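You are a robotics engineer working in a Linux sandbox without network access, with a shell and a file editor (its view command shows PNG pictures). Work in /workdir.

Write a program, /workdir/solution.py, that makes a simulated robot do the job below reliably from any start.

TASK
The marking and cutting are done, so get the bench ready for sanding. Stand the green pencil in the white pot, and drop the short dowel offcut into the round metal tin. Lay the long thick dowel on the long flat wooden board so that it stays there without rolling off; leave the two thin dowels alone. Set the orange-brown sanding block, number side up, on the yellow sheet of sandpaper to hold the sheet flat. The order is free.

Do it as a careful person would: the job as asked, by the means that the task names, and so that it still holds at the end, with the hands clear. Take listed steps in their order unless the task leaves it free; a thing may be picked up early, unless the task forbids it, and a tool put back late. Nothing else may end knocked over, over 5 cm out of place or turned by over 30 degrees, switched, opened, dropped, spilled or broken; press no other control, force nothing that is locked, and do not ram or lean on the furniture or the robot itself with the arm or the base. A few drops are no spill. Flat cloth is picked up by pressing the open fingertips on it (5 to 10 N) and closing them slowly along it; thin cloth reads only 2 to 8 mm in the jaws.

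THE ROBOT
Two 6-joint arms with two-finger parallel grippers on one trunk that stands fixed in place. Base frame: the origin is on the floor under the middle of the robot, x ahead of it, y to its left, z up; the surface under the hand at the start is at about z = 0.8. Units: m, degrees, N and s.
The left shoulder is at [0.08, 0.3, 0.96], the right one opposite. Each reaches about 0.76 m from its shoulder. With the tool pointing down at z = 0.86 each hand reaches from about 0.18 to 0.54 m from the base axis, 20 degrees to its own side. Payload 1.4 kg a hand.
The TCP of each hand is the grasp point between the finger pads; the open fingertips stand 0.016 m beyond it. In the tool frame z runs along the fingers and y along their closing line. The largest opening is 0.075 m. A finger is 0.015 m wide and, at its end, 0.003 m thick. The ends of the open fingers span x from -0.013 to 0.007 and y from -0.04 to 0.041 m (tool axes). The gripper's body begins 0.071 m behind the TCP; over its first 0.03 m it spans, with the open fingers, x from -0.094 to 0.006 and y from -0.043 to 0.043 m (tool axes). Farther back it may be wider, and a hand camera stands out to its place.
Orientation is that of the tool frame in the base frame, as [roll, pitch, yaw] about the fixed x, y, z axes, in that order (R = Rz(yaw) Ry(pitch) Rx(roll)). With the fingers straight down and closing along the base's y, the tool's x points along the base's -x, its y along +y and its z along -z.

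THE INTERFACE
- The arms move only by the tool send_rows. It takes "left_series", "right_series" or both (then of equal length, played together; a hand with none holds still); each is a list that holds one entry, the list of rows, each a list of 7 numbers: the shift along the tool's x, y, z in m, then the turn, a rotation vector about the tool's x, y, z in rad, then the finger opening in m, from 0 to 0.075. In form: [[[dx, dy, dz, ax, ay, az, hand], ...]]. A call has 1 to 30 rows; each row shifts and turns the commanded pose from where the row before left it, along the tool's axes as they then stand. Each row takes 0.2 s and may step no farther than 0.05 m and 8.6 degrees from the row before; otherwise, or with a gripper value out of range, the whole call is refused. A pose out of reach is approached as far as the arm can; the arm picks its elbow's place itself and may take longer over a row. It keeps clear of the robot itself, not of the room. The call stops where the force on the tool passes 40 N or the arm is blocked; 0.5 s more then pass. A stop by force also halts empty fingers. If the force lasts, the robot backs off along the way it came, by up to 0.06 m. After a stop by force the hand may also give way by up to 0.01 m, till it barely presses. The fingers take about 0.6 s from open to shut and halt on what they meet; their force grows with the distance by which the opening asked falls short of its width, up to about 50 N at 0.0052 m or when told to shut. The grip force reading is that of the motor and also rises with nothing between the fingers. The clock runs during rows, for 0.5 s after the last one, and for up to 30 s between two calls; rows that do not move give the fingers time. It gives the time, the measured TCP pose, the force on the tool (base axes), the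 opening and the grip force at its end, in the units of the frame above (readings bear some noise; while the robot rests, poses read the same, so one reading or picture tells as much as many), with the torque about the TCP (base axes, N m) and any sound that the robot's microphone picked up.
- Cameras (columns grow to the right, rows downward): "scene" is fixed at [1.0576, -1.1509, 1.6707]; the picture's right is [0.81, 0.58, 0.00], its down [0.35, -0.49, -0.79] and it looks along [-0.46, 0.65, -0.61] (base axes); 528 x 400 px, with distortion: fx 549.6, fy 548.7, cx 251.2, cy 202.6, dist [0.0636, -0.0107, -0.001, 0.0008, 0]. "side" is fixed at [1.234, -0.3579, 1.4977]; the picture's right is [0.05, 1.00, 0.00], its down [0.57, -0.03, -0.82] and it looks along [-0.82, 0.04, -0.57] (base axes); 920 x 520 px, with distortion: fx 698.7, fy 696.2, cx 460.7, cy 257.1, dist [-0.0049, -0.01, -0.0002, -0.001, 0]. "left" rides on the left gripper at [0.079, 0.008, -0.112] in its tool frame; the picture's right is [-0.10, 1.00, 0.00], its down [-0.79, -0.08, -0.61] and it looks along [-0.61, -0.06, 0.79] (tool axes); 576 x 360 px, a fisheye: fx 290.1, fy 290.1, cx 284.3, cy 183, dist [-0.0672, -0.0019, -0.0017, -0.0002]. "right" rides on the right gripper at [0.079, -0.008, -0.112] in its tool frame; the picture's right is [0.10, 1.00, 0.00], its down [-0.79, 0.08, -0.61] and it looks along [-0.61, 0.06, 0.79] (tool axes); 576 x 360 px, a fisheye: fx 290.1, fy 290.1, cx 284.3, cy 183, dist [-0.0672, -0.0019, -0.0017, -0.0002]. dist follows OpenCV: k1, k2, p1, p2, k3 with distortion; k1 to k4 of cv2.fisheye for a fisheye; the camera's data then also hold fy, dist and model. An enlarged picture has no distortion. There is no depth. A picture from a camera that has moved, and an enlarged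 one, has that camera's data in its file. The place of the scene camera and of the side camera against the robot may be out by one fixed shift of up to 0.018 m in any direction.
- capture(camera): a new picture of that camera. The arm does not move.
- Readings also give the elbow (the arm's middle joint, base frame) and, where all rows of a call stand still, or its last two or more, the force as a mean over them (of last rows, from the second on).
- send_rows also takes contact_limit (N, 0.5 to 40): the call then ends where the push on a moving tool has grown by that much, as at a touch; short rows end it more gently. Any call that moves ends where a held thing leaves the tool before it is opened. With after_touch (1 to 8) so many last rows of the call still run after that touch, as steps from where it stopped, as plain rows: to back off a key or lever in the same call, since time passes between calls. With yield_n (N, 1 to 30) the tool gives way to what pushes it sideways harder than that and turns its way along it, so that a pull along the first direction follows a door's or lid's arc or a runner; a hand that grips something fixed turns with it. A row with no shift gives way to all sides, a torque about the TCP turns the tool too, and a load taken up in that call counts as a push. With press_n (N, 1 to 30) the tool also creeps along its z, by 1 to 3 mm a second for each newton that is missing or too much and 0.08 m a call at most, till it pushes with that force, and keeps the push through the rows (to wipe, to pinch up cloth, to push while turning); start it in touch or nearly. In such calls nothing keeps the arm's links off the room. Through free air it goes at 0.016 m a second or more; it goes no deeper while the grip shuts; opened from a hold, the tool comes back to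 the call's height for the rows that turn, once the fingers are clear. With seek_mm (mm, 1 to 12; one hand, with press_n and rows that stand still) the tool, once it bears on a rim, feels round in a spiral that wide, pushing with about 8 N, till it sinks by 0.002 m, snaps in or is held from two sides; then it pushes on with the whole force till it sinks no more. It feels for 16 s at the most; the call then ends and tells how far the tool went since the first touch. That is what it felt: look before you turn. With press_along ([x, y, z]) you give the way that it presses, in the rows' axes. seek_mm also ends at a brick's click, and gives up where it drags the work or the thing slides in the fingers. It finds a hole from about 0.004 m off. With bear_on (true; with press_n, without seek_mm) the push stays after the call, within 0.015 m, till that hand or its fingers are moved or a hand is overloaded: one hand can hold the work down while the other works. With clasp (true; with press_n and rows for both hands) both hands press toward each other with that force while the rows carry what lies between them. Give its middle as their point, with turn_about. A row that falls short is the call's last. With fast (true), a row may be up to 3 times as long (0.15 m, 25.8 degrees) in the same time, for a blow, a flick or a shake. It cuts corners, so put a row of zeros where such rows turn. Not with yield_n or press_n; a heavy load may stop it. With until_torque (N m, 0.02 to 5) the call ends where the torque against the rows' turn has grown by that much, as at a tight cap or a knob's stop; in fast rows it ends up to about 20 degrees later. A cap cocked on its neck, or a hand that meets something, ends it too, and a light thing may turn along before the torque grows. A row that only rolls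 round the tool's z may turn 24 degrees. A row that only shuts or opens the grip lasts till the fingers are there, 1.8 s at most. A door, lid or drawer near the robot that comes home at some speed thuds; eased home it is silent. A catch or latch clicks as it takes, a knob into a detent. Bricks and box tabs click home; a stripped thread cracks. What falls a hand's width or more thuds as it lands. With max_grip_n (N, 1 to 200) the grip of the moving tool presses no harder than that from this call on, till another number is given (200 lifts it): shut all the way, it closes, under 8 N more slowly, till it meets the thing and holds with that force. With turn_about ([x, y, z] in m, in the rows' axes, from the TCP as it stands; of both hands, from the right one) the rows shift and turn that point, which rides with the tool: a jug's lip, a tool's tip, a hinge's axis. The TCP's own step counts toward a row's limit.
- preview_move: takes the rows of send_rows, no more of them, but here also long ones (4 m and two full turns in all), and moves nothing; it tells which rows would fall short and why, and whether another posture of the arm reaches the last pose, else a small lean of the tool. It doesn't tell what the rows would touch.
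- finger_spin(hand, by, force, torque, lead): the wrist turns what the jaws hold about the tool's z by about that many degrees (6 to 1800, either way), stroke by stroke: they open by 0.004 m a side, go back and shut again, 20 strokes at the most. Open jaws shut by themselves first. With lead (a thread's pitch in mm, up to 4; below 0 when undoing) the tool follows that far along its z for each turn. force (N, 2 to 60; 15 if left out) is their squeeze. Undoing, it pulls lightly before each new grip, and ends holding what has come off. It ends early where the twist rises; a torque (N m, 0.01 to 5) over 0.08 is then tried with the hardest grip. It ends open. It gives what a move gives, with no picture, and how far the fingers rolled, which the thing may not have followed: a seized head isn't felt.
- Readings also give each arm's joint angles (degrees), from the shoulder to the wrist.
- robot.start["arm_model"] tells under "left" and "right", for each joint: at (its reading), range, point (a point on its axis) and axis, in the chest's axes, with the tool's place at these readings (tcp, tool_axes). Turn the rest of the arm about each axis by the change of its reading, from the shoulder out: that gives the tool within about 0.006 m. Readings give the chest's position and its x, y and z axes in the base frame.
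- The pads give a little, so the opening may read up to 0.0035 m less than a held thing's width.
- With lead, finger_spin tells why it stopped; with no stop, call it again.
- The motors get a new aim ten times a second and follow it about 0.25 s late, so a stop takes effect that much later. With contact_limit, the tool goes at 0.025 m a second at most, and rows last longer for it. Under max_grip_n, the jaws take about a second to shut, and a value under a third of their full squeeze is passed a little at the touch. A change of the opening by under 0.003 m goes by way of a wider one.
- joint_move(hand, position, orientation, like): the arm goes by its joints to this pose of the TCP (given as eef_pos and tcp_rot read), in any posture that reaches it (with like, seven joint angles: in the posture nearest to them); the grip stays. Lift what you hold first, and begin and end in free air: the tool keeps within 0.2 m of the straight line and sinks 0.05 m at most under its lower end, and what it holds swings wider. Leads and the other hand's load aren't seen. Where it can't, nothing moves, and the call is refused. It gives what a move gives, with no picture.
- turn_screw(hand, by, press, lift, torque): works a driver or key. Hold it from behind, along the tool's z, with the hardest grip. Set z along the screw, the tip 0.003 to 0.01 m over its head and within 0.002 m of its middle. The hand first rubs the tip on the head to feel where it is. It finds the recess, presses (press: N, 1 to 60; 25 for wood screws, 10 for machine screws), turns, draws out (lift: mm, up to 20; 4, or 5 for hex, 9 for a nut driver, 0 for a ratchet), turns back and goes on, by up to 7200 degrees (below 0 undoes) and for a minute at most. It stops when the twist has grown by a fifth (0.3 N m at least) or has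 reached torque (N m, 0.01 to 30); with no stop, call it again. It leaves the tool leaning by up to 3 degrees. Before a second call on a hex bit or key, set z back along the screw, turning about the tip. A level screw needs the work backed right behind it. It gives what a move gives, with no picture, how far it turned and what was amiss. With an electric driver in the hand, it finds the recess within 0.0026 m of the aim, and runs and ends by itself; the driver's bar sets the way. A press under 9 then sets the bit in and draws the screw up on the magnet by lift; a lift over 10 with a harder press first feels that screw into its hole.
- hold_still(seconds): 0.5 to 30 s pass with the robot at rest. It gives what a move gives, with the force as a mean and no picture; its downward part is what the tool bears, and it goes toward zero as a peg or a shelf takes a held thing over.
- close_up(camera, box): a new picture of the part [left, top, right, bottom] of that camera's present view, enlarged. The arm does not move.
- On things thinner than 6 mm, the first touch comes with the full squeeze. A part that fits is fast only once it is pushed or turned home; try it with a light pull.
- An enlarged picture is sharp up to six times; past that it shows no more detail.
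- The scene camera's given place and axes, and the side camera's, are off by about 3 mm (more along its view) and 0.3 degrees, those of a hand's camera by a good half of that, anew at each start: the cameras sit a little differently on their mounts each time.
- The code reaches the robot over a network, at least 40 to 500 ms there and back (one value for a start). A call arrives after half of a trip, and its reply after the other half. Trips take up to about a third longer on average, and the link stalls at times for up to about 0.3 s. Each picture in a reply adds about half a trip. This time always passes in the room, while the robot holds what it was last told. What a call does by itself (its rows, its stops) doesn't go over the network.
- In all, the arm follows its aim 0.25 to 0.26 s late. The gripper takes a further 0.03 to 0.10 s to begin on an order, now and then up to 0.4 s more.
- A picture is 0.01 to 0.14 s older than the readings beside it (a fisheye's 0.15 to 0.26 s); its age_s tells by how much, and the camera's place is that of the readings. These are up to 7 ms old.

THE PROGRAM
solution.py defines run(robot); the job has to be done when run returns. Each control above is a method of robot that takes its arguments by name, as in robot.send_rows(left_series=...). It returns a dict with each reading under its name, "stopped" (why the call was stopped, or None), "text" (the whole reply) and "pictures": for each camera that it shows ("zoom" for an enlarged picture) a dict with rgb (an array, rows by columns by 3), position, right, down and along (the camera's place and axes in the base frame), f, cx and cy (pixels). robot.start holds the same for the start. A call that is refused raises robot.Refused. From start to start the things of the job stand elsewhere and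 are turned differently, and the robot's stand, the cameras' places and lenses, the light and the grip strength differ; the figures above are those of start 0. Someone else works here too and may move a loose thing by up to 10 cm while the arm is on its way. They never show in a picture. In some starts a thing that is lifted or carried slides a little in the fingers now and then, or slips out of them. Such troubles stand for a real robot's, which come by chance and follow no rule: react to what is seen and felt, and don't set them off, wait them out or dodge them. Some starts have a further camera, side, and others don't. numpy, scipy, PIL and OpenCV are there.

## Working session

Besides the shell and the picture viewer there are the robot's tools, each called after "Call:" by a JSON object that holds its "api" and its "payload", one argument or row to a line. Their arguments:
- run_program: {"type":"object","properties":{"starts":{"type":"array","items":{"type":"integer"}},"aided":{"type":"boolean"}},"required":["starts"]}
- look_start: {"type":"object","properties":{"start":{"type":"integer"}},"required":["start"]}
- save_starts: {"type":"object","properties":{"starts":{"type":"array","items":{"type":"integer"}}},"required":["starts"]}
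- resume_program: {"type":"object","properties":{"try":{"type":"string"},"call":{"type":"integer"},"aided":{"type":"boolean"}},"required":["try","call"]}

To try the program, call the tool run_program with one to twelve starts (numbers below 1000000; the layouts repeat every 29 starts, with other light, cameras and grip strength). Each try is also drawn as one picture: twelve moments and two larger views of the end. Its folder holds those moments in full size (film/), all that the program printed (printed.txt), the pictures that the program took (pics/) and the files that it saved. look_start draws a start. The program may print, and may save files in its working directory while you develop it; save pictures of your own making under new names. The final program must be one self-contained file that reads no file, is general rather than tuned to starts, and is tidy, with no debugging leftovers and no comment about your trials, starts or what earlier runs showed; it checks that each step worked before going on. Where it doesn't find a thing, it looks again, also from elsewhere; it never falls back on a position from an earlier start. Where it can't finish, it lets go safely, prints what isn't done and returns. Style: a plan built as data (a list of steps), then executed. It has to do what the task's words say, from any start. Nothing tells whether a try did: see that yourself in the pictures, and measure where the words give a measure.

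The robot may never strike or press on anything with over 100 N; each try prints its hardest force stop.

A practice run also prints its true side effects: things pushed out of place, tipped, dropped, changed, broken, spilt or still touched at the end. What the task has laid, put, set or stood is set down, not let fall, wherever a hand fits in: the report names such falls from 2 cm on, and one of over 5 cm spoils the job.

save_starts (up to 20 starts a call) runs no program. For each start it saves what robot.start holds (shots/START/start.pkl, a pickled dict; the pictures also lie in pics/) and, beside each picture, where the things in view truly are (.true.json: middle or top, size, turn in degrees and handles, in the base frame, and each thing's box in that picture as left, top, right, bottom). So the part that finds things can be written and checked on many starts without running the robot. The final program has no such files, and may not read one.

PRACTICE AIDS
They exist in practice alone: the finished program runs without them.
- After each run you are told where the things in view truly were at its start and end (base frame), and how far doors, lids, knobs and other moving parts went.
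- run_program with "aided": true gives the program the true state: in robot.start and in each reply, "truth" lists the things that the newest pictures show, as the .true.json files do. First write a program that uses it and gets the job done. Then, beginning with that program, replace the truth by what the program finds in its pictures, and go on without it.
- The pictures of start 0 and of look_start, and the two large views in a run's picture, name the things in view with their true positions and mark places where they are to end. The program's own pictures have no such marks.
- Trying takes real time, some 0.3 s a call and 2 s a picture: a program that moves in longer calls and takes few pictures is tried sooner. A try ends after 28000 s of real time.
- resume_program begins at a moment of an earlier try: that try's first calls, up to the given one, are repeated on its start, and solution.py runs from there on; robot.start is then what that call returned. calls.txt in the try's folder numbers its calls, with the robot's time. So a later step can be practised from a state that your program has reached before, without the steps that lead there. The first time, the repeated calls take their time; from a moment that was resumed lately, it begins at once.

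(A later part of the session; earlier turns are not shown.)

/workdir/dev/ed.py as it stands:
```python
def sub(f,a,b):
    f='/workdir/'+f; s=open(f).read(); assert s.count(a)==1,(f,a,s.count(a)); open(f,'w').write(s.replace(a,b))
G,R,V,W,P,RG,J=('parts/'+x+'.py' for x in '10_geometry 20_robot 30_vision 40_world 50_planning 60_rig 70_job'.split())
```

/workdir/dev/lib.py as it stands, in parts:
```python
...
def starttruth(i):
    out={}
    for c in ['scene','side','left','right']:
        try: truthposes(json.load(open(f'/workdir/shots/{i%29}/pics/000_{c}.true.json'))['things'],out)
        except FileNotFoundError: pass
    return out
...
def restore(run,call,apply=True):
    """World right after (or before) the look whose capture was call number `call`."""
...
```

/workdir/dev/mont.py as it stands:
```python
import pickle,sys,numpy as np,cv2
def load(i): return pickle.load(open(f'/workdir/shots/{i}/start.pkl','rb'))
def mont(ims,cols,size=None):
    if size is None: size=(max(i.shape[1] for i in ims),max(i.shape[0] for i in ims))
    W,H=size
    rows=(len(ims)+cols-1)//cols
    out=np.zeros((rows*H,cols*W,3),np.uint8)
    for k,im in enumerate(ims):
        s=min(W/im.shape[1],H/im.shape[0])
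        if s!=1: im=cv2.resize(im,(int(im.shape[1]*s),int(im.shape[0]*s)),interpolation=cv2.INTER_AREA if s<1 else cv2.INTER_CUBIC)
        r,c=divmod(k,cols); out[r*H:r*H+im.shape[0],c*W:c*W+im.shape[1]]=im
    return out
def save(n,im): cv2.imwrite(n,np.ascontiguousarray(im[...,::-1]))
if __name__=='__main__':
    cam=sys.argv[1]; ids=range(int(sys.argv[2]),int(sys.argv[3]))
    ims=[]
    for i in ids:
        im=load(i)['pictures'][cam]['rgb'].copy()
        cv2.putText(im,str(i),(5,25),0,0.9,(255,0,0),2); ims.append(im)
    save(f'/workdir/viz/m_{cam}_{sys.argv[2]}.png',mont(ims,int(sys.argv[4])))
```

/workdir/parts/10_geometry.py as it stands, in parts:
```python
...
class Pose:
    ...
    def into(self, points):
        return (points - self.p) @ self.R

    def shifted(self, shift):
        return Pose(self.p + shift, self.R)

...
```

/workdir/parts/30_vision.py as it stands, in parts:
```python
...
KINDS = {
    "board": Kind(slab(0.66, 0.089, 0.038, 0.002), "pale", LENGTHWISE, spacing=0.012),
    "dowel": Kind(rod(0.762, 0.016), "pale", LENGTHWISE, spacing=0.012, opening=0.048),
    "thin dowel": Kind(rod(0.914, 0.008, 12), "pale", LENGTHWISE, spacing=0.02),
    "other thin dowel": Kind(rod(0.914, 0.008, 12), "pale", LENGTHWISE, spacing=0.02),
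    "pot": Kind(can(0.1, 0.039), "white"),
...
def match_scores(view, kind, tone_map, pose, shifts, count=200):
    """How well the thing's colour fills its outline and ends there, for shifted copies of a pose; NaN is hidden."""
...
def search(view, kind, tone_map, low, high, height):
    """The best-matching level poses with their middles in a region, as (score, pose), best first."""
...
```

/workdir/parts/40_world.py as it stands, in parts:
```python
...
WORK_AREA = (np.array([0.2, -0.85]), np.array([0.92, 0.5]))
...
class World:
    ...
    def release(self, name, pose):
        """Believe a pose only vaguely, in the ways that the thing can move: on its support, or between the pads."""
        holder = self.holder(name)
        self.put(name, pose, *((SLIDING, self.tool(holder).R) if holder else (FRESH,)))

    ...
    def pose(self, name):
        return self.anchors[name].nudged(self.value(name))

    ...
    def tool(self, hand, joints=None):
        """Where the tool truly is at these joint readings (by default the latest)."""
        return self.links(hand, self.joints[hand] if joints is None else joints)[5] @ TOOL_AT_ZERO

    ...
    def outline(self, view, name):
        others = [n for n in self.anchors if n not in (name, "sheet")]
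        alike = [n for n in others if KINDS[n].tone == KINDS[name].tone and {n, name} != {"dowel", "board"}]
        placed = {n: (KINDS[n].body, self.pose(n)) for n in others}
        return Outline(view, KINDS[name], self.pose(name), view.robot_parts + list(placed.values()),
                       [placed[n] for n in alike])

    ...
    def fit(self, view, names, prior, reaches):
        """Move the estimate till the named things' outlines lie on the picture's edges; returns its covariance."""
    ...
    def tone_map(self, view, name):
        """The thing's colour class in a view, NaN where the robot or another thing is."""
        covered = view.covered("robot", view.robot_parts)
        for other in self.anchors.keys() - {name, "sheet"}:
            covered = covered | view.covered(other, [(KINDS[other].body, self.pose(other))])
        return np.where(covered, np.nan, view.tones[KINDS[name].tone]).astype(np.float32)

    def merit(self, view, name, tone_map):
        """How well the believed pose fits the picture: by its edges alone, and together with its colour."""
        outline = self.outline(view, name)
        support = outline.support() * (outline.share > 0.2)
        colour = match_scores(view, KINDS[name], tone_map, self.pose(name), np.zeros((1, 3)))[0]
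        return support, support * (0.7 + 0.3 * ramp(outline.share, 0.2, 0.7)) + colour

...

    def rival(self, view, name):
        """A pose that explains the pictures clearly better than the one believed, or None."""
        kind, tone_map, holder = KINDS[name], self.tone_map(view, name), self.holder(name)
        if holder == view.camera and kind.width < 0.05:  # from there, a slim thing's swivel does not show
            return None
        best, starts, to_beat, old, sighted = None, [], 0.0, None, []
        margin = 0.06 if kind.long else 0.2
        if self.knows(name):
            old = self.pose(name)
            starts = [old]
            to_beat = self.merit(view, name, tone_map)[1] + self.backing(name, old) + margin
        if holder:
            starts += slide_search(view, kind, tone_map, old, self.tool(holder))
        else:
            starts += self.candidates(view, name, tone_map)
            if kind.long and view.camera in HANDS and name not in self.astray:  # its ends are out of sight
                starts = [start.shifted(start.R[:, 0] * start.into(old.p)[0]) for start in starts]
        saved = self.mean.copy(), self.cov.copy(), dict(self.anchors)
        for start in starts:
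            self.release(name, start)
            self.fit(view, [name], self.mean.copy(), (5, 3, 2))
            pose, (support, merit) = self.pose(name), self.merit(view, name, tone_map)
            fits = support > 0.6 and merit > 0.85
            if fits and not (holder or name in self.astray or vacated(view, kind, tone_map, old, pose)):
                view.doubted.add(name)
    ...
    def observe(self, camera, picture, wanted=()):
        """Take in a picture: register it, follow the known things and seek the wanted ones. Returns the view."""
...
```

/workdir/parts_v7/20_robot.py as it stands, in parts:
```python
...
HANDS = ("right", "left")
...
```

View /workdir/viz/a.png

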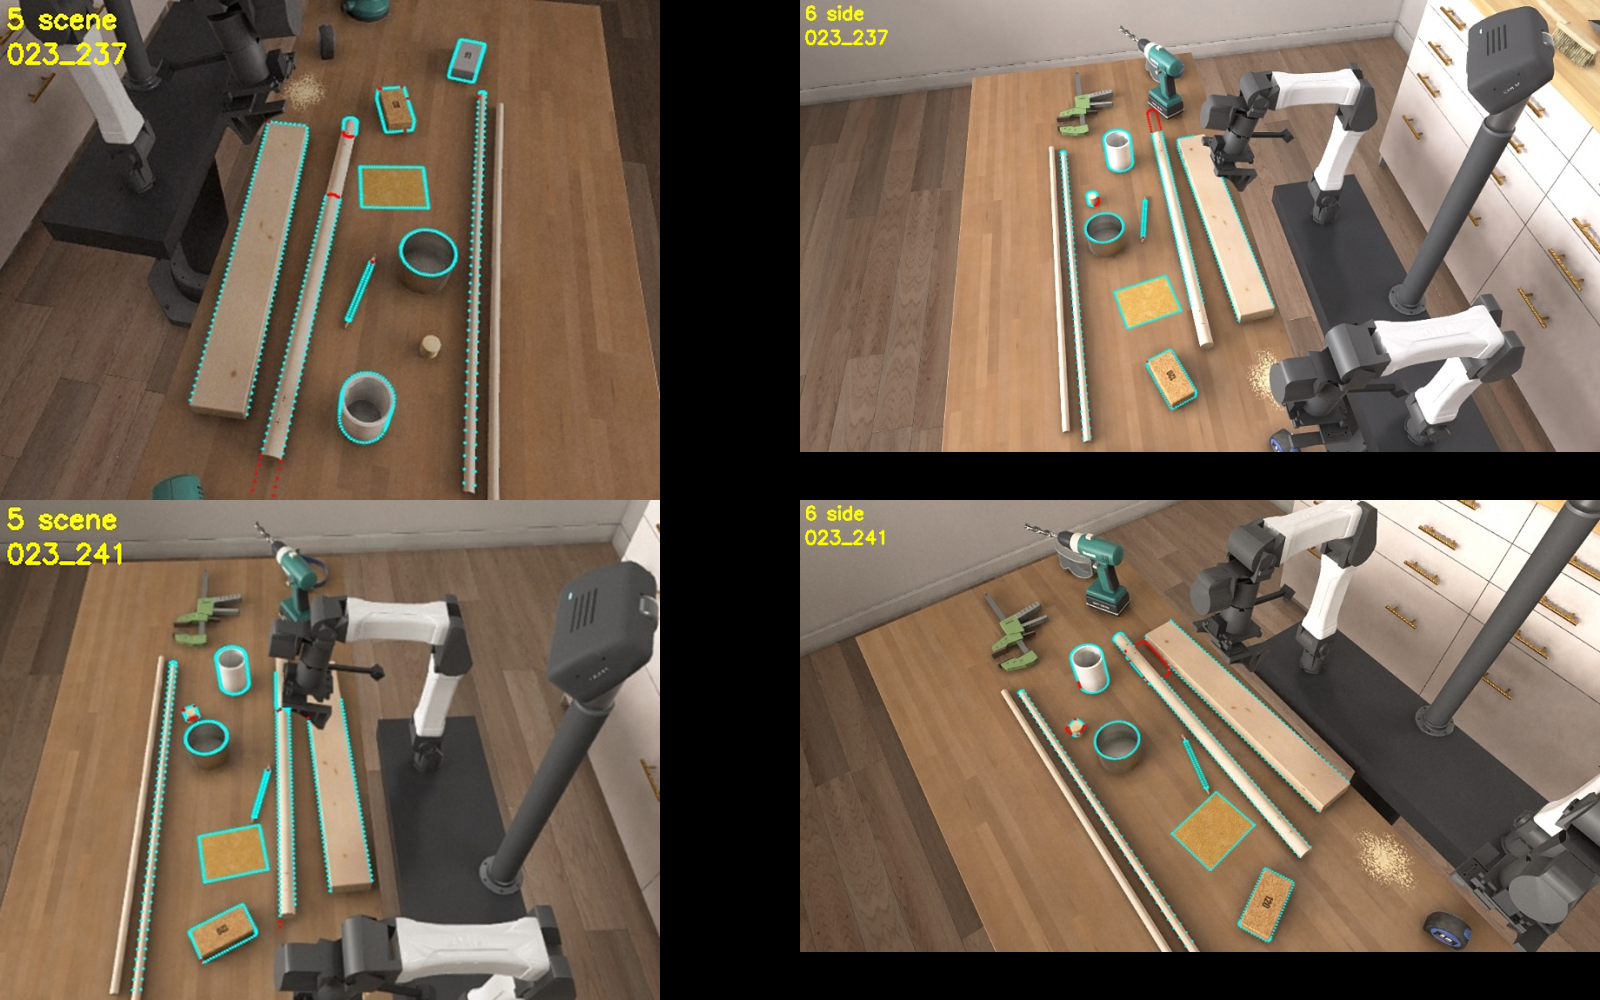

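```bash
cd /workdir/dev; export OPENBLAS_NUM_THREADS=1; python3 t_survey.py "023_start241"; python3 t_survey.py "023_start237"; cat lib.py | head -80
```

```text
241 18s off [ 2.5 -1.6] pen 2 pot 3 off 5 tin 1 dow 96!!! boa 1 blo 1 she 1 gre 954/8!!! [other thin dowel MISSING]   si:dowel:111 [(180, -132)]
237 19s off [-2.   1.6] pen 3 pot 3 off 1 tin 1 dow 146!!! boa 1 blo 1 she 0 gre 0   si:dowel:87 si:offcut:561 [(176, -127)]
import sys,pickle,json,glob,time
sys.path.insert(0,'/workdir/dev')
for _f in sorted(glob.glob('/workdir/parts/[1-9]*.py')): exec(compile(open(_f).read(),_f,'exec'))
from mont import load,mont,save
np.set_printoptions(precision=1,suppress=True,linewidth=220)
NAMES={'pencil':'pencil','pen pot':'pot','dowel end':'offcut','scrap tin':'tin','thick four-spot dowel':'dowel','backer board':'board','coarse sanding block':'block','sandpaper sheet':'sheet','thin dowel':'thin dowel','fine sanding block':'grey block'}
def truthposes(T,out=None):
    out={} if out is None else out
    for t in T:
        if t['name']=='backer board top': t=dict(name='backer board',centre=[*t['top'][:2],.819],yaw=t['yaw'])
        n=NAMES.get(t['name'])
        if not n: continue
        y=t.get('yaw')
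        if y is None: c=np.array(t['own_corners']); y=heading(c[0]-c[3])
        if n=='thin dowel' and n in out and abs(out[n].p[0]-t['centre'][0])>.01: n='other thin dowel'
        out[n]=flat_pose(*t['centre'],y)
    return out
def starttruth(i):
    out={}
    for c in ['scene','side','left','right']:
        try: truthposes(json.load(open(f'/workdir/shots/{i%29}/pics/000_{c}.true.json'))['things'],out)
        except FileNotFoundError: pass
    return out
def feed(w,r):
    for h in HANDS:
        T=Pose(np.array(r[h+'_eef_pos'])-SHOULDER[h],Rotation.from_euler('xyz',r[h+'_tcp_rot'],degrees=True).as_matrix())
        w.joints[h]=joints_for(T); w.widths[h]=r[h+'_width']
def show(w,v,S=1,robot=True,label=''):
    im=cv2.resize(v.rgb,None,fx=S,fy=S,interpolation=cv2.INTER_CUBIC)
    def dots(uv,col,r=10):
        for q in (uv+.5)*S-.5: cv2.circle(im,tuple((q*16).astype(int)),r,col,-1,cv2.LINE_AA,4)
    for n in w.anchors:
        o=w.outline(v,n); off,cl=o.edges(3); g=(cl>.5)&(abs(off)<1.6); dots(o.pixels[g],(0,255,255)); dots(o.pixels[~g],(255,0,0))
    if robot:
        for s,P in v.robot_parts:
            X,sp,_=silhouette(s,P,v.pose.p); X=(X[:,None]+np.linspace(-.5,.5,12)[:,None]*sp[:,None]).reshape(-1,3); uv,ok=v.project(X); dots(uv[ok],(255,0,255),5)
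    cv2.putText(im,label,(5,22),0,.7,(255,255,0),2)
    return im
def errs(w,T):
    names=[n for n in T if w.knows(n) and 'thin' not in n]
    if not names: return 'nothing'
    d={n:w.pose(n).p-T[n].p for n in names}; m=np.median(list(d.values()),0); o=f'off {m[:2]*1e3} '
    for n in T:
        if not w.knows(n): o+=f'[{n} MISSING] '
        elif n in d:
            e=np.linalg.norm(d[n]-m)*1e3; y=(heading(w.pose(n).R[:,0])-heading(T[n].R[:,0])+90)%180-90 if len(KINDS[n].turns)>1 and n!='offcut' else 0
            o+=f'{n[:3]} {e:.0f}' +(f'/{y:.0f}' if abs(y)>2 else '')+('!!! ' if e>10 or abs(y)>5 else ' ')
    return o
def restore(run,call,apply=True):
    """World right after (or before) the look whose capture was call number `call`."""
    L=pickle.load(open(glob.glob('/workdir/runs/'+run+'*')[0]+'/log.pkl','rb'))
    for k,e in enumerate(L):
        if e[0]=='look' and e[1]['call']==call: break
    else: raise KeyError(call)
    st=pickle.loads(e[2]); w=World()
    w.mean,w.cov,an,w.joints,w.widths,w.bench_shades,w.inside,lo=st[:8]
    w.astray=st[8] if len(st)>8 else set()
    if len(st)>10: w.sightings={n:[[(Pose(p,R),m) for p,R,m in s] for s in S] for n,S in st[9].items()}
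    w.anchors={n:Pose(*p) for n,p in an.items()}; w.loads={h:l and (l[0],Pose(l[1],l[2])) for h,l in lo.items()}
    cam=e[1]['camera']; pic=L[k-1][2]['pictures'][cam]
    v=w.observe(cam,pic,*e[1]['args']) if apply else None
    return w,v,pic,e[1],L[k-1][2]
```

View /workdir/viz/s2410.png

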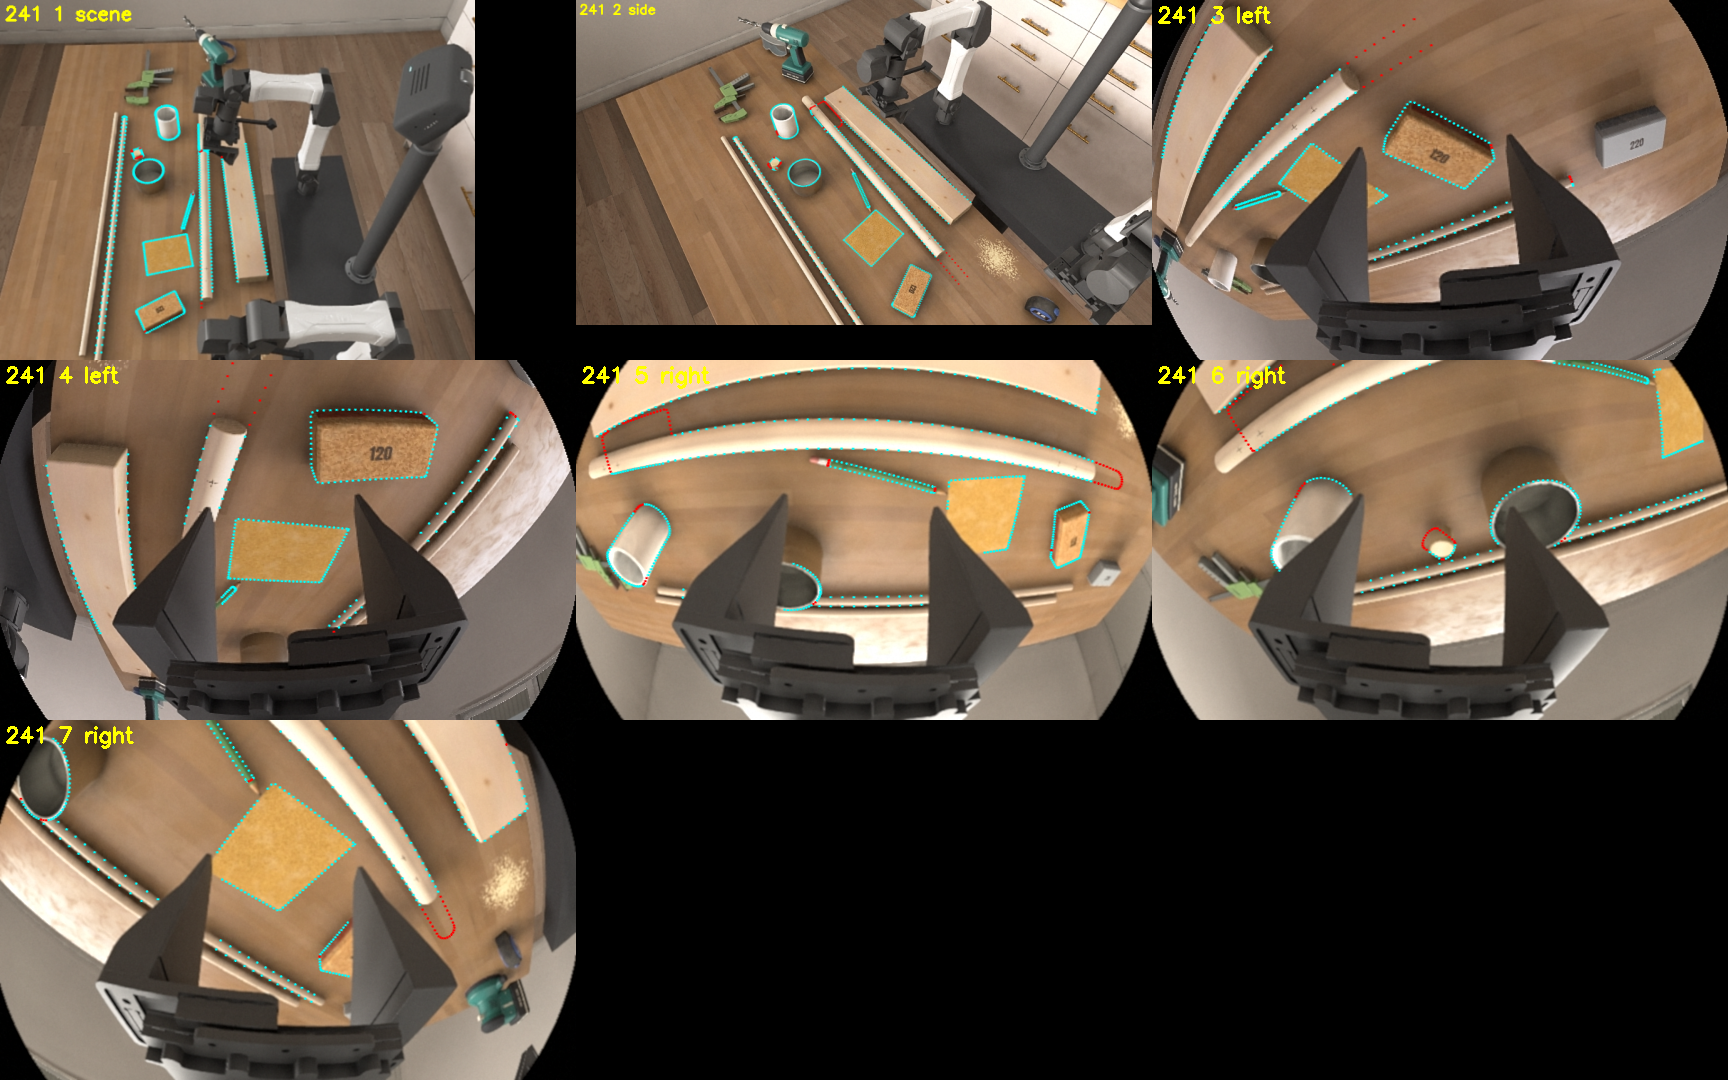

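```bash
cd /workdir; grep -H "JUMP \(left\|right\).*\(dowel\|board\)" runs/0[12]*/trace.txt | grep -v "thin" | cut -c1-120; sed -n 1,277p parts/30_vision.py
```

```text
runs/022_start230/trace.txt:#24 JUMP right dowel 64 

# ---------------------------------------------------------------- the things and how they look

ANY_YAW = np.arange(0, 180, 5)
LENGTHWISE = np.arange(60, 120, 1.0)  # long things lie roughly along the bench


class Kind:
    """A thing's body, the part of it that shows a clear outline, and its colour class."""

    def __init__(self, corners, tone, yaws=(0.0,), shown=None, spacing=0.006, opening=OPEN, topples=False):
        self.body = Solid(corners, spacing)
        self.shown = self.body if shown is None else Solid(shown, spacing)
        self.tone, self.turns = tone, turn(np.outer(np.radians(yaws), UP))
        if topples:
            self.turns = np.vstack([self.turns, turn(np.outer(np.radians(ANY_YAW[::4]), UP)) @ turn([0, np.pi / 2, 0])])
        self.size = np.ptp(self.body.corners, axis=0)
        self.rest = BENCH_Z + self.size[2] / 2
        middle, half = self.shown.corners.mean(0), np.ptp(self.shown.corners, axis=0) / 2
        self.core = middle + np.random.default_rng(0).uniform(-0.6, 0.6, (12, 3)) * half
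        self.inset = min(0.006, half[1])
        self.long = self.size[0] > 0.5
        self.width, self.opening = self.size[1], opening
        self.dots = np.vstack([self.body.corners, self.body.middles[::1 + len(self.body.middles) // 150]])


KINDS = {
    "board": Kind(slab(0.66, 0.089, 0.038, 0.002), "pale", LENGTHWISE, spacing=0.012),
    "dowel": Kind(rod(0.762, 0.016), "pale", LENGTHWISE, spacing=0.012, opening=0.048),
    "thin dowel": Kind(rod(0.914, 0.008, 12), "pale", LENGTHWISE, spacing=0.02),
    "other thin dowel": Kind(rod(0.914, 0.008, 12), "pale", LENGTHWISE, spacing=0.02),
    "pot": Kind(can(0.1, 0.039), "white"),
    "tin": Kind(can(0.07, 0.05), "metal", shown=can(0.002, 0.05, 32) + UP * 0.034),
    "block": Kind(slab(0.12, 0.064, 0.032, 0.003), "cork", ANY_YAW),
    "sheet": Kind(slab(0.14, 0.115, 0.0005), "yellow", ANY_YAW),
    "pencil": Kind(rod(0.172, 0.004, 12), "green", ANY_YAW, shown=rod(0.133, 0.0038, 12), opening=0.024),
    "grey block": Kind(slab(0.12, 0.064, 0.032, 0.003), "white", ANY_YAW),
    "offcut": Kind(can(0.03, 0.0155), "pale", opening=0.045, topples=True),
}
BYSTANDERS = ("thin dowel", "other thin dowel", "grey block")
# Weights on (log R, log G, log B) under which a thing of each colour class stands out from the bench by about 1.
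EDGE_WEIGHTS = {"pale": [(0, 0.5, 1.0)],
                "white": [(0, 0.5, 1.0), (-2, 0, 2)],
                "metal": [(-2.5, 0, 2.5), (0, 0.7, 0.7)],
                "cork": [(4, 0, -2.5), (2.5, -3, 0), (4, 0, -4), (0, -1.5, 2.5)],
                "yellow": [(1, 2, -2.4)],
                "green": [(-2, 2, 0)]}
HAND_SIGHT = 0.6  # a hand's camera shows farther things too coarsely


def apart(name, first, second):
    """How far the outline of a thing lies apart between two poses."""
    corners = KINDS[name].body.corners
    return np.linalg.norm(first.out(corners)[:, None] - second.out(corners), axis=-1).min(1).max()


def ramp(value, low, high):
    return np.clip((value - low) / (high - low), 0, 1)


def tones_of(shade):
    """How much each pixel belongs to each colour class, from its log colour relative to the bench."""
    light, green, blue = shade[..., 1], shade[..., 1] - shade[..., 0], shade[..., 2] - shade[..., 1]
    neutral = ramp(green + blue, 0.18, 0.32)
    yellow = ramp(-blue, 0.17, 0.25) * ramp(light, 0.0, 0.2) * ramp(-green, -0.25, -0.15)
    return {"pale": ramp(light + blue, 0.22, 0.45) * ramp(-green, -0.6, -0.45),
            "white": neutral * ramp(light, -0.3, 0.1),
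            "metal": neutral * ramp(-light, -0.7, -0.2),
            "yellow": yellow,
            "cork": ramp(0.4 * np.maximum(light, 0) - green - blue, 0.11, 0.2) * (1 - yellow),
            "green": ramp(green - 0.85 * np.maximum(blue, 0), 0.1, 0.25)}


def sample(image, pixels):
    """Interpolated values of an image at pixel places of any shape."""
    flat = pixels.reshape(-1, 2).astype(np.float32)
    count = len(flat)
    flat = np.vstack([flat, np.zeros((1000 - count % 1000, 2), np.float32)])
    values = cv2.remap(image, flat.reshape(-1, 1000, 2), None, cv2.INTER_LINEAR, borderMode=cv2.BORDER_REPLICATE)
    return values.reshape(len(flat), -1)[:count].reshape(pixels.shape[:-1] + image.shape[2:])


class View:
    """One picture, with its lens and the pose (x right, y down, z along) that it was taken from."""

    def __init__(self, camera, picture):
        self.camera = camera
        self.rgb = np.asarray(picture["rgb"])
        self.focal = np.array([picture["f"], picture.get("fy", picture["f"])])
        self.centre = np.array([picture["cx"], picture["cy"]])
        self.dist = np.array(picture.get("dist", np.zeros(5)), float)
        self.fisheye = picture.get("model") == "fisheye"
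        axes = np.array([picture["right"], picture["down"], picture["along"]]).T
        self.told = self.pose = Pose(picture["position"], Rotation.from_matrix(axes).as_matrix())
        self.shade = np.log(cv2.GaussianBlur(self.rgb.astype(np.float32), (0, 0), 0.6) + 8)
        self.tones, self.robot_parts, self.masks = {}, [], {}
        self.seen, self.doubted = set(), set()  # things that it shows in their places, and that it speaks against

    def project(self, points):
        """Pixel places of points, and whether each is inside the picture."""
        local = self.pose.into(points)
        across, depth, d = local[..., :2], local[..., 2:], self.dist
        if self.fisheye:
            radius = np.linalg.norm(across, axis=-1, keepdims=True) + 1e-9
            angle = np.arctan2(radius, depth)
            seen, s = (angle < 1.07) & (np.hypot(radius, depth) < HAND_SIGHT), np.minimum(angle, 1.4) ** 2
            plane = across / radius * angle * (1 + s * (d[0] + s * (d[1] + s * (d[2] + s * d[3]))))
        else:
            plane = across / np.maximum(depth, 0.01)
            s = (plane ** 2).sum(-1, keepdims=True)
            seen = (depth > 0.01) & (s < 1.5)
            plane = plane * (1 + s * (d[0] + s * (d[1] + s * d[4])) + 2 * plane @ d[[3, 2], None]) + s * d[[3, 2]]
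        pixels = plane * self.focal + self.centre
        inside = (pixels > 2) & (pixels < np.array(self.rgb.shape[1::-1]) - 3)
        return pixels, seen[..., 0] & inside.all(-1)

    def pixel_slopes(self, points):
        """d pixel / d point, as (n, 2, 3)."""
        pixels = self.project(points + 1e-5 * np.eye(4, 3)[:, None])[0]
        return np.moveaxis(pixels[:3] - pixels[3], 0, -1) / 1e-5

    def hidden(self, points, placed, margin=0.002, depth=1.0):
        """Whether the line of sight to each point meets one of the placed solids before that relative depth."""
        hidden = np.zeros(len(points), bool)
        for solid, pose in placed:
            hidden |= solid.crossing(pose.into(self.pose.p), pose.into(points), margin) < depth
        return hidden

    def covered(self, key, placed):
        """A mask of the pixels in which the placed solids appear; it is kept under the key."""
        if key not in self.masks:
            height, width = self.rgb.shape[:2]
            step = max(3, width // 200)
            grid = np.stack(np.meshgrid(np.arange(0, width, step), np.arange(0, height, step)), -1) + (step - 1) / 2
            lens = np.array([[self.focal[0], 0, self.centre[0]], [0, self.focal[1], self.centre[1]], [0, 0, 1]])
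            undistort = cv2.fisheye.undistortPoints if self.fisheye else cv2.undistortPoints
            plane = undistort(grid.reshape(-1, 1, 2), lens, self.dist)[:, 0]
            rays = self.pose.out(unit(np.c_[plane, np.ones(len(plane))]))
            mask = self.hidden(rays, placed, 0.002, 3.0).reshape(grid.shape[:2])
            self.masks[key] = mask.repeat(step, 0).repeat(step, 1)[:height, :width]
        return self.masks[key]

    def bench_shade(self):
        """The bench's own log colour: the middle value of the brown pixels on the work area."""
        grid = np.stack(np.meshgrid(np.arange(0.35, 0.8, 0.01), np.arange(-0.7, 0.3, 0.01), BENCH_Z), -1)
        pixels, seen = self.project(grid.reshape(-1, 3))
        shades = sample(self.shade, pixels[seen])
        return np.median(shades[shades[:, 0] - shades[:, 2] > 0.25], axis=0)


def silhouette(solid, pose, eye, skip_near_end=False):
    """The edge pieces on a solid's outline: their middles, their spans and the outward directions."""
    to_eye = pose.into(eye) - solid.middles
    left_seen = (solid.left * to_eye).sum(1) > 0
    on_outline = left_seen != ((solid.right * to_eye).sum(1) > 0)
    if skip_near_end:  # end grain is as dark as the bench
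        on_outline &= abs(np.where(left_seen, solid.left[:, 0], solid.right[:, 0])) < 0.5
    outward = unit(np.cross(solid.spans[on_outline], to_eye[on_outline]))
    outward *= np.sign((outward * (solid.left + solid.right)[on_outline]).sum(1))[:, None]
    return pose.out(solid.middles[on_outline]), solid.spans[on_outline] @ pose.R.T, outward @ pose.R.T


class Outline:
    """The pieces of a thing's outline that a view should show, in pixels."""

    def __init__(self, view, kind, pose, in_front=(), alike=()):
        points, spans, outward = silhouette(kind.shown, pose, view.pose.p, kind.long)
        pixels, seen = view.project(points)
        seen[seen] = ~(view.hidden(points[seen], in_front) | view.hidden(points[seen], alike, depth=np.inf))
        lengths = np.linalg.norm(spans, axis=1)
        self.share = lengths[seen].sum() / max(lengths.sum(), 1e-9)
        self.view, self.tone = view, kind.tone
        self.points, self.pixels = points[seen], pixels[seen]
        self.slopes = view.pixel_slopes(self.points)
        along = np.einsum("nij,nj->ni", self.slopes, spans[seen])
        self.normals = unit(along[:, ::-1] * [1, -1])
        self.normals *= np.sign(np.einsum("ni,nij,nj->n", self.normals, self.slopes, outward[seen]))[:, None]
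        # Offsets are counted in pixels, or in steps of 0.6 mm where the picture is finer than the shapes are known.
        self.grain = np.maximum(1, 0.0006 * np.linalg.norm(self.slopes[:, 0], axis=1))[:, None]
        self.weights = np.minimum(np.linalg.norm(along, axis=1) / 10 / self.grain[:, 0], 1)

    def motion(self, origin):
        """d pixel / d nudge of the pieces about an origin, as (n, 2, 6)."""
        return np.concatenate([self.slopes, np.cross((self.points - origin)[:, None], self.slopes)], -1)

    def edges(self, reach):
        """For each piece, the offset of the likeliest edge near it, and how clear that edge is."""
        steps = np.arange(-reach - 1.5, reach + 1.6, 0.5)
        probes = self.pixels[:, None] + steps[:, None] * (self.normals * self.grain)[:, None]
        profile = sample(self.view.shade, probes)
        drop = ((profile[:, :-4] - profile[:, 4:]) @ np.array(EDGE_WEIGHTS[self.tone]).T).max(-1)
        before, here, after, steps = drop[:, :-2], drop[:, 1:-1], drop[:, 2:], steps[3:-3]
        strength = np.where((here >= before) & (here >= after), here, 0)
        pick = np.arange(len(drop)), (np.minimum(strength, 0.6) * np.exp(-(steps / reach) ** 2)).argmax(1)
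        bend = np.minimum(before - 2 * here + after, -1e-6)[pick]
        offsets = steps[pick[1]] + np.clip(0.25 * (before - after)[pick] / bend, -0.5, 0.5)
        return offsets, ramp(strength[pick], 0.1, 0.25)

    def support(self):
        """The part of the outline that has an edge right under it; a thing's foot, often in shade, counts less."""
        offsets, clear = self.edges(3)
        weights = self.weights * (0.4 + 0.6 * ramp(self.points[:, 2] - BENCH_Z, 0.005, 0.028))
        return (weights * clear * ramp(-abs(offsets), -2.0, -1.2)).sum() / (weights.sum() + 1e-9)


def match_scores(view, kind, tone_map, pose, shifts, count=200):
    """How well the thing's colour fills its outline and ends there, for shifted copies of a pose; NaN is hidden."""
    points, spans, outward = silhouette(kind.shown, pose, view.pose.p, kind.long)
    if not len(points):  # the camera is inside the body
        return np.zeros(len(shifts))
    lengths = np.linalg.norm(spans, axis=1)
    pick = np.searchsorted(np.cumsum(lengths), (np.arange(count) + 0.5) / count * lengths.sum())
    probes = np.vstack([points[pick] - kind.inset * outward[pick], points[pick] + 0.007 * outward[pick],
                        pose.out(kind.core)])
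    pixels, seen = view.project(probes + shifts[:, None])
    inside, outside, core = np.split(np.where(seen, sample(tone_map, pixels), np.nan), [count, 2 * count], axis=1)
    filled = (np.nansum(core, 1) + 0.5) / (np.isfinite(core).sum(1) + 1)
    return np.nansum(1.3 * inside - 0.3 - np.nan_to_num(outside, nan=0.4), 1) / count * np.sqrt(filled)


def search(view, kind, tone_map, low, high, height):
    """The best-matching level poses with their middles in a region, as (score, pose), best first."""
    step = max(0.006, kind.size[0] / 70)
    xs, ys = (np.arange(a, b, step) for a, b in zip(low, high))
    places = np.stack(np.meshgrid(xs, ys, height), -1).reshape(-1, 3)
    pixels, seen = view.project(places + kind.core.mean(0))
    spread = max(1, int(0.02 * view.focal[0] / np.linalg.norm(places.mean(0) - view.pose.p)))
    likely = cv2.dilate(np.nan_to_num(tone_map), np.ones((spread, spread)))
    places = places[seen & (sample(likely, pixels) > 0.6)]
    if not len(places):
        return []
    middle = places.mean(0)
    scores = np.array([match_scores(view, kind, tone_map, Pose(middle, R), places - middle, 32) for R in kind.turns])
    scores -= 0.08 * (kind.turns[:, 2, 2, None] < 0.5)
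    turns, scores, found = kind.turns[scores.argmax(0)], scores.max(0), []
    for _ in range(4):
        k = scores.argmax()
        if scores[k] < 0.1:
            break
        found.append(polish(view, kind, tone_map, Pose(places[k], turns[k])))
        scores[np.linalg.norm(places - places[k], axis=1) < 0.03] = 0
    return sorted(found, key=lambda entry: -entry[0])


def polish(view, kind, tone_map, pose):
    """The best match close to a pose, as (score, pose)."""
    yaw_step, along = np.radians(1 if kind.long else 5), flat_pose(0, 0, 0, heading(pose.R[:, 0])).R
    for step in (0.004, 0.002, 0.001):
        grid = np.stack(np.meshgrid(np.arange(-3, 4) * max(1, kind.size[0] / 0.2), np.arange(-3, 4), 0), -1)
        shifts = step * grid.reshape(-1, 3) @ along.T
        turned = [pose.nudged(np.r_[0, 0, 0, UP * k * yaw_step * step / 0.008]) for k in (0, -1, 1)]
        scores = np.array([match_scores(view, kind, tone_map, option, shifts) for option in turned])
        k, j = np.unravel_index((scores - 0.02 * np.linalg.norm(shifts, axis=1)).argmax(), scores.shape)
        pose = turned[k].shifted(shifts[j])
    return scores[k, j], pose


def vacated(view, kind, tone_map, old, new):
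    """Whether the picture shows bare the places that a thing would have left by moving from one pose to another."""
    points = old.out(kind.core)
    points = points[~view.hidden(points, [(kind.body, new)], depth=np.inf)]
    pixels, seen = view.project(points)
    tones = sample(tone_map, pixels[seen])
    tones = tones[np.isfinite(tones)]
    return len(points) < 3 or (len(tones) >= 2 and (tones > 0.5).mean() < 0.25)


def slide_search(view, kind, tone_map, pose, tool):
    """The best matches among the poses that a held thing can slide to between the pads, and swivel to as well."""
    shifts = np.stack(np.meshgrid(np.arange(-0.03, 0.031, 0.003), 0, np.arange(-0.006, 0.025, 0.003)), -1)
    shifts = shifts.reshape(-1, 3) @ tool.R.T
    angles = np.linspace(-1, 1, 31) * min(0.6, 0.1 / kind.size[0])
    swivelled = [tool @ Pose(R=turn([0, angle, 0])) @ tool.inverse() @ pose for angle in angles]
    scores = np.array([match_scores(view, kind, tone_map, option, shifts, 60) for option in swivelled])
    scores -= 3 * np.linalg.norm(shifts, axis=1) + 0.2 * abs(angles)[:, None]
    k, j = np.unravel_index(scores.argmax(), scores.shape)
    return [pose.shifted(shifts[scores[len(angles) // 2].argmax()]), swivelled[k].shifted(shifts[j])]
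```

```bash
cd /workdir/dev; export OPENBLAS_NUM_THREADS=1; cp -r ../parts ../parts_v8; cat > /tmp/e.py <<'EOF'
from ed import *
sub(W,'''            if kind.long and view.camera in HANDS and name not in self.astray:  # its ends are out of sight
''','''            if name not in self.astray and self.misses_ends(view, name):
''')
sub(W,'''    def rival(self, view, name):
''','''    def misses_ends(self, view, name):
        """Whether a hand is so close over a long thing that its camera cannot tell where that ends."""
        return (KINDS[name].long and view.camera in HANDS
                and np.linalg.norm(self.pose(name).into(self.tool(view.camera).p)[1:]) < 0.135)

    def rival(self, view, name):
''')
EOF
PYTHONPATH=. python3 /tmp/e.py; (python3 t_survey.py "023*" > s1.txt 2>&1 &) ; python3 t_survey.py "02[12]*" > s2.txt 2>&1; sleep 5; cat s1.txt s2.txt | cut -c1-210
```

```text
221 20s off [-6.8 -4.8] pen 5 pot 4 off 1 tin 1 dow 1 boa 2 blo 1 she 0 gre 1 [other thin dowel MISSING]   [(171, -137)]
222 23s off [-5.3 -4.6] pen 3 pot 2 off 0 tin 1 dow 0 boa 1 blo 0 she 0 [grey block MISSING]   [(173, -134)]
228 19s off [-5.7  1.9] pen 5 pot 2 off 1 tin 1 dow 0 boa 1 blo 0 she 0 gre 2 [other thin dowel MISSING]   [(172, -130)]
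230 20s ok  [(173, -126)]
235 20s ok  [(171, -237), (211, 177)]
236 20s off [-2.8 -1.5] pen 4 pot 2 off 1 tin 1 dow 1 boa 1 blo 1 she 0 gre 1 [other thin dowel MISSING]   [(175, -134)]
237 18s off [-2.   1.6] pen 3 pot 3 off 1 tin 1 dow 146!!! boa 1 blo 1 she 0 gre 0   si:dowel:87 si:offcut:561 [(176, -127)]
238 23s ok  si:dowel:57 si:grey block:20 [(192, -132)]
239 19s off [-7.2  2.4] pen 5 pot 2 off 1 tin 0 dow 0 boa 0 blo 1 she 0 [grey block MISSING]   [(169, 46)]
240 23s off [ -0.  -13.9] pen 5 pot 4 off 1 tin 1 dow 1 boa 1 blo 1 she 1 [grey block MISSING]   si:pencil:25 [(177, -144)]
241 18s off [ 2.7 -1.9] pen 2 pot 3 off 5 tin 1 dow 0 boa 1 blo 1 she 1 gre 954/8!!! [other thin dowel MISSING]   si:dowel:111 le:dowel:100 [(180, -132)]
215 22s ok  [(168, -136), (206, -577)]
220 20s ok  [(172, -117), (211, 193)]
221 19s off [-6.8 -4.9] pen 5 pot 4 off 1 tin 1 dow 1 boa 2 blo 1 she 0 gre 1 [other thin dowel MISSING]   [(171, -137)]
222 22s off [-5.3 -4.7] pen 4 pot 2 off 0 tin 1 dow 0 boa 1 blo 0 she 0 [grey block MISSING]   [(173, -134)]
227 21s off [-6.2  0.3] pen 5 pot 1 off 0 tin 1 dow 1 boa 1 blo 1 she 1 gre 1 [other thin dowel MISSING]   [(171, -88)]
228 19s off [-5.8  1.9] pen 5 pot 2 off 1 tin 1 dow 0 boa 1 blo 0 she 0 gre 2 [other thin dowel MISSING]   [(172, -130)]
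229 17s ok  [(174, -131)]
230 18s ok  [(173, -126)]
231 18s off [ 1.1 -0.4] pen 5 pot 3 off 1 tin 1 dow 0 boa 1 blo 1 she 1 [grey block MISSING]   [(178, -114)]
232 19s off [-5.2  3.8] pen 4 pot 2 off 1 tin 0 dow 0 boa 1 blo 1 she 1 [grey block MISSING] [other thin dowel MISSING]   [(172, -3)]
233 22s ok  [(174, -132)]
234 22s ok  [(170, -133)]
```

```bash
cd /workdir/dev; cat s1.txt | tail -3 | cut -c1-200; grep -n "misses_ends" ../parts/40_world.py
```

```text
240 23s off [ -0.  -13.9] pen 5 pot 4 off 1 tin 1 dow 1 boa 1 blo 1 she 1 [grey block MISSING]   si:pencil:25 [(177, -144)]
241 18s off [ 2.7 -1.9] pen 2 pot 3 off 5 tin 1 dow 0 boa 1 blo 1 she 1 gre 954/8!!! [other thin dowel MISSING]   si:dowel:111 le:dowel:100 [(180, -132)]
242 23s ok  [(169, -141), (207, -346)]
278:    def misses_ends(self, view, name):
298:            if name not in self.astray and self.misses_ends(view, name):
```

View /workdir/viz/s2370.png

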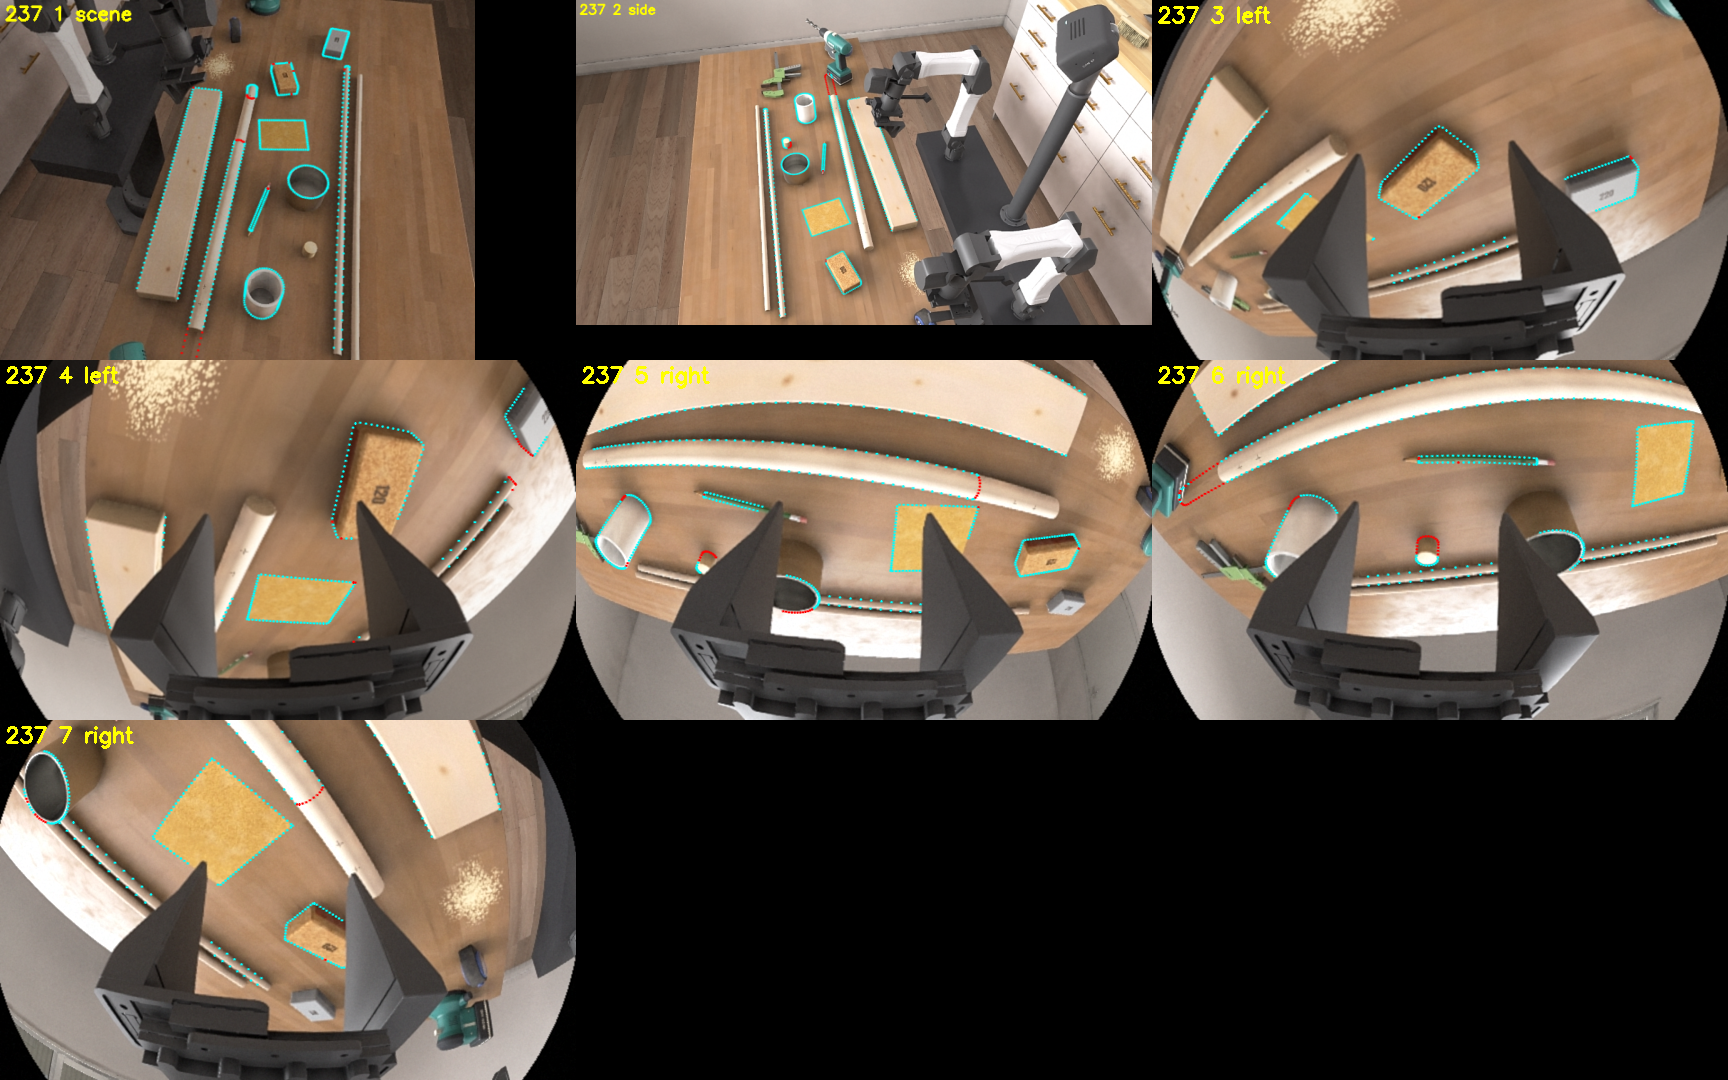

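```bash
cd /workdir/dev; export OPENBLAS_NUM_THREADS=1; cat > /tmp/t.py <<'EOF'
from lib import *
import sys
for run,call in (('023_start237',5),('023_start241',5)):
    w,v,pic,e,r=restore(run,call,False)
    v=w.observe('scene',pic,['board'])
    T=starttruth(int(run[-3:]))
    off=w.pose('board').p-T['board'].p
    tm=w.tone_map(v,'dowel'); k=KINDS['dowel']
    for sc,p in search(v,k,tm,*WORK_AREA,k.rest): print(round(sc,2),T['dowel'].into(p.p-off)*1e3)
    w.release('dowel',T['dowel'].shifted(off)); w.fit(v,['dowel'],w.mean.copy(),(5,3,2)); P=w.pose('dowel')
    for s in np.arange(-.3,.31,.05):
        w.release('dowel',P.shifted(P.R[:,0]*s)); o=w.outline(v,'dowel')
        print(f'{s:.2f}',np.round(w.merit(v,'dowel',tm),2).tolist(),round(o.share,2),match_scores(v,k,tm,w.pose('dowel'),np.zeros((1,3)),32).round(2).tolist())
    save(f'/workdir/viz/tm{run[-3:]}.png',(np.nan_to_num(tm,nan=.3)*255).astype(np.uint8)[...,None].repeat(3,-1))
EOF
PYTHONPATH=. python3 /tmp/t.py; python3 -c "
import cv2,numpy as np
cv2.imwrite('/workdir/viz/a.png',np.hstack([cv2.resize(cv2.imread(f'/workdir/viz/tm{i}.png'),(800,600)) for i in (237,241)]))"
```

```text
Traceback (most recent call last):
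  File "/tmp/t.py", line 1, in <module>
    from lib import *
  File "/workdir/dev/lib.py", line 3, in <module>
    for _f in sorted(glob.glob('/workdir/parts/[1-9]*.py')): exec(compile(open(_f).read(),_f,'exec'))
                                                             ~~~~^^^^^^^^^^^^^^^^^^^^^^^^^^^^^^^^^^^^
  File "/workdir/parts/10_geometry.py", line 12, in <module>
    import cv2
ModuleNotFoundError: No module named 'cv2'
[ WARN:0@0.009] global loadsave.cpp:275 findDecoder imread_('/workdir/viz/tm237.png'): can't open/read file: check file path/integrity
Traceback (most recent call last):
  File "<string>", line 3, in <module>
    cv2.imwrite('/workdir/viz/a.png',np.hstack([cv2.resize(cv2.imread(f'/workdir/viz/tm{i}.png'),(800,600)) for i in (237,241)]))
                                                ~~~~~~~~~~^^^^^^^^^^^^^^^^^^^^^^^^^^^^^^^^^^^^^^^^^^^^^^^^^
cv2.error: OpenCV(4.12.0) /io/opencv/modules/imgproc/src/resize.cpp:4208: error: (-215:Assertion failed) !ssize.empty() in function 'resize'
```

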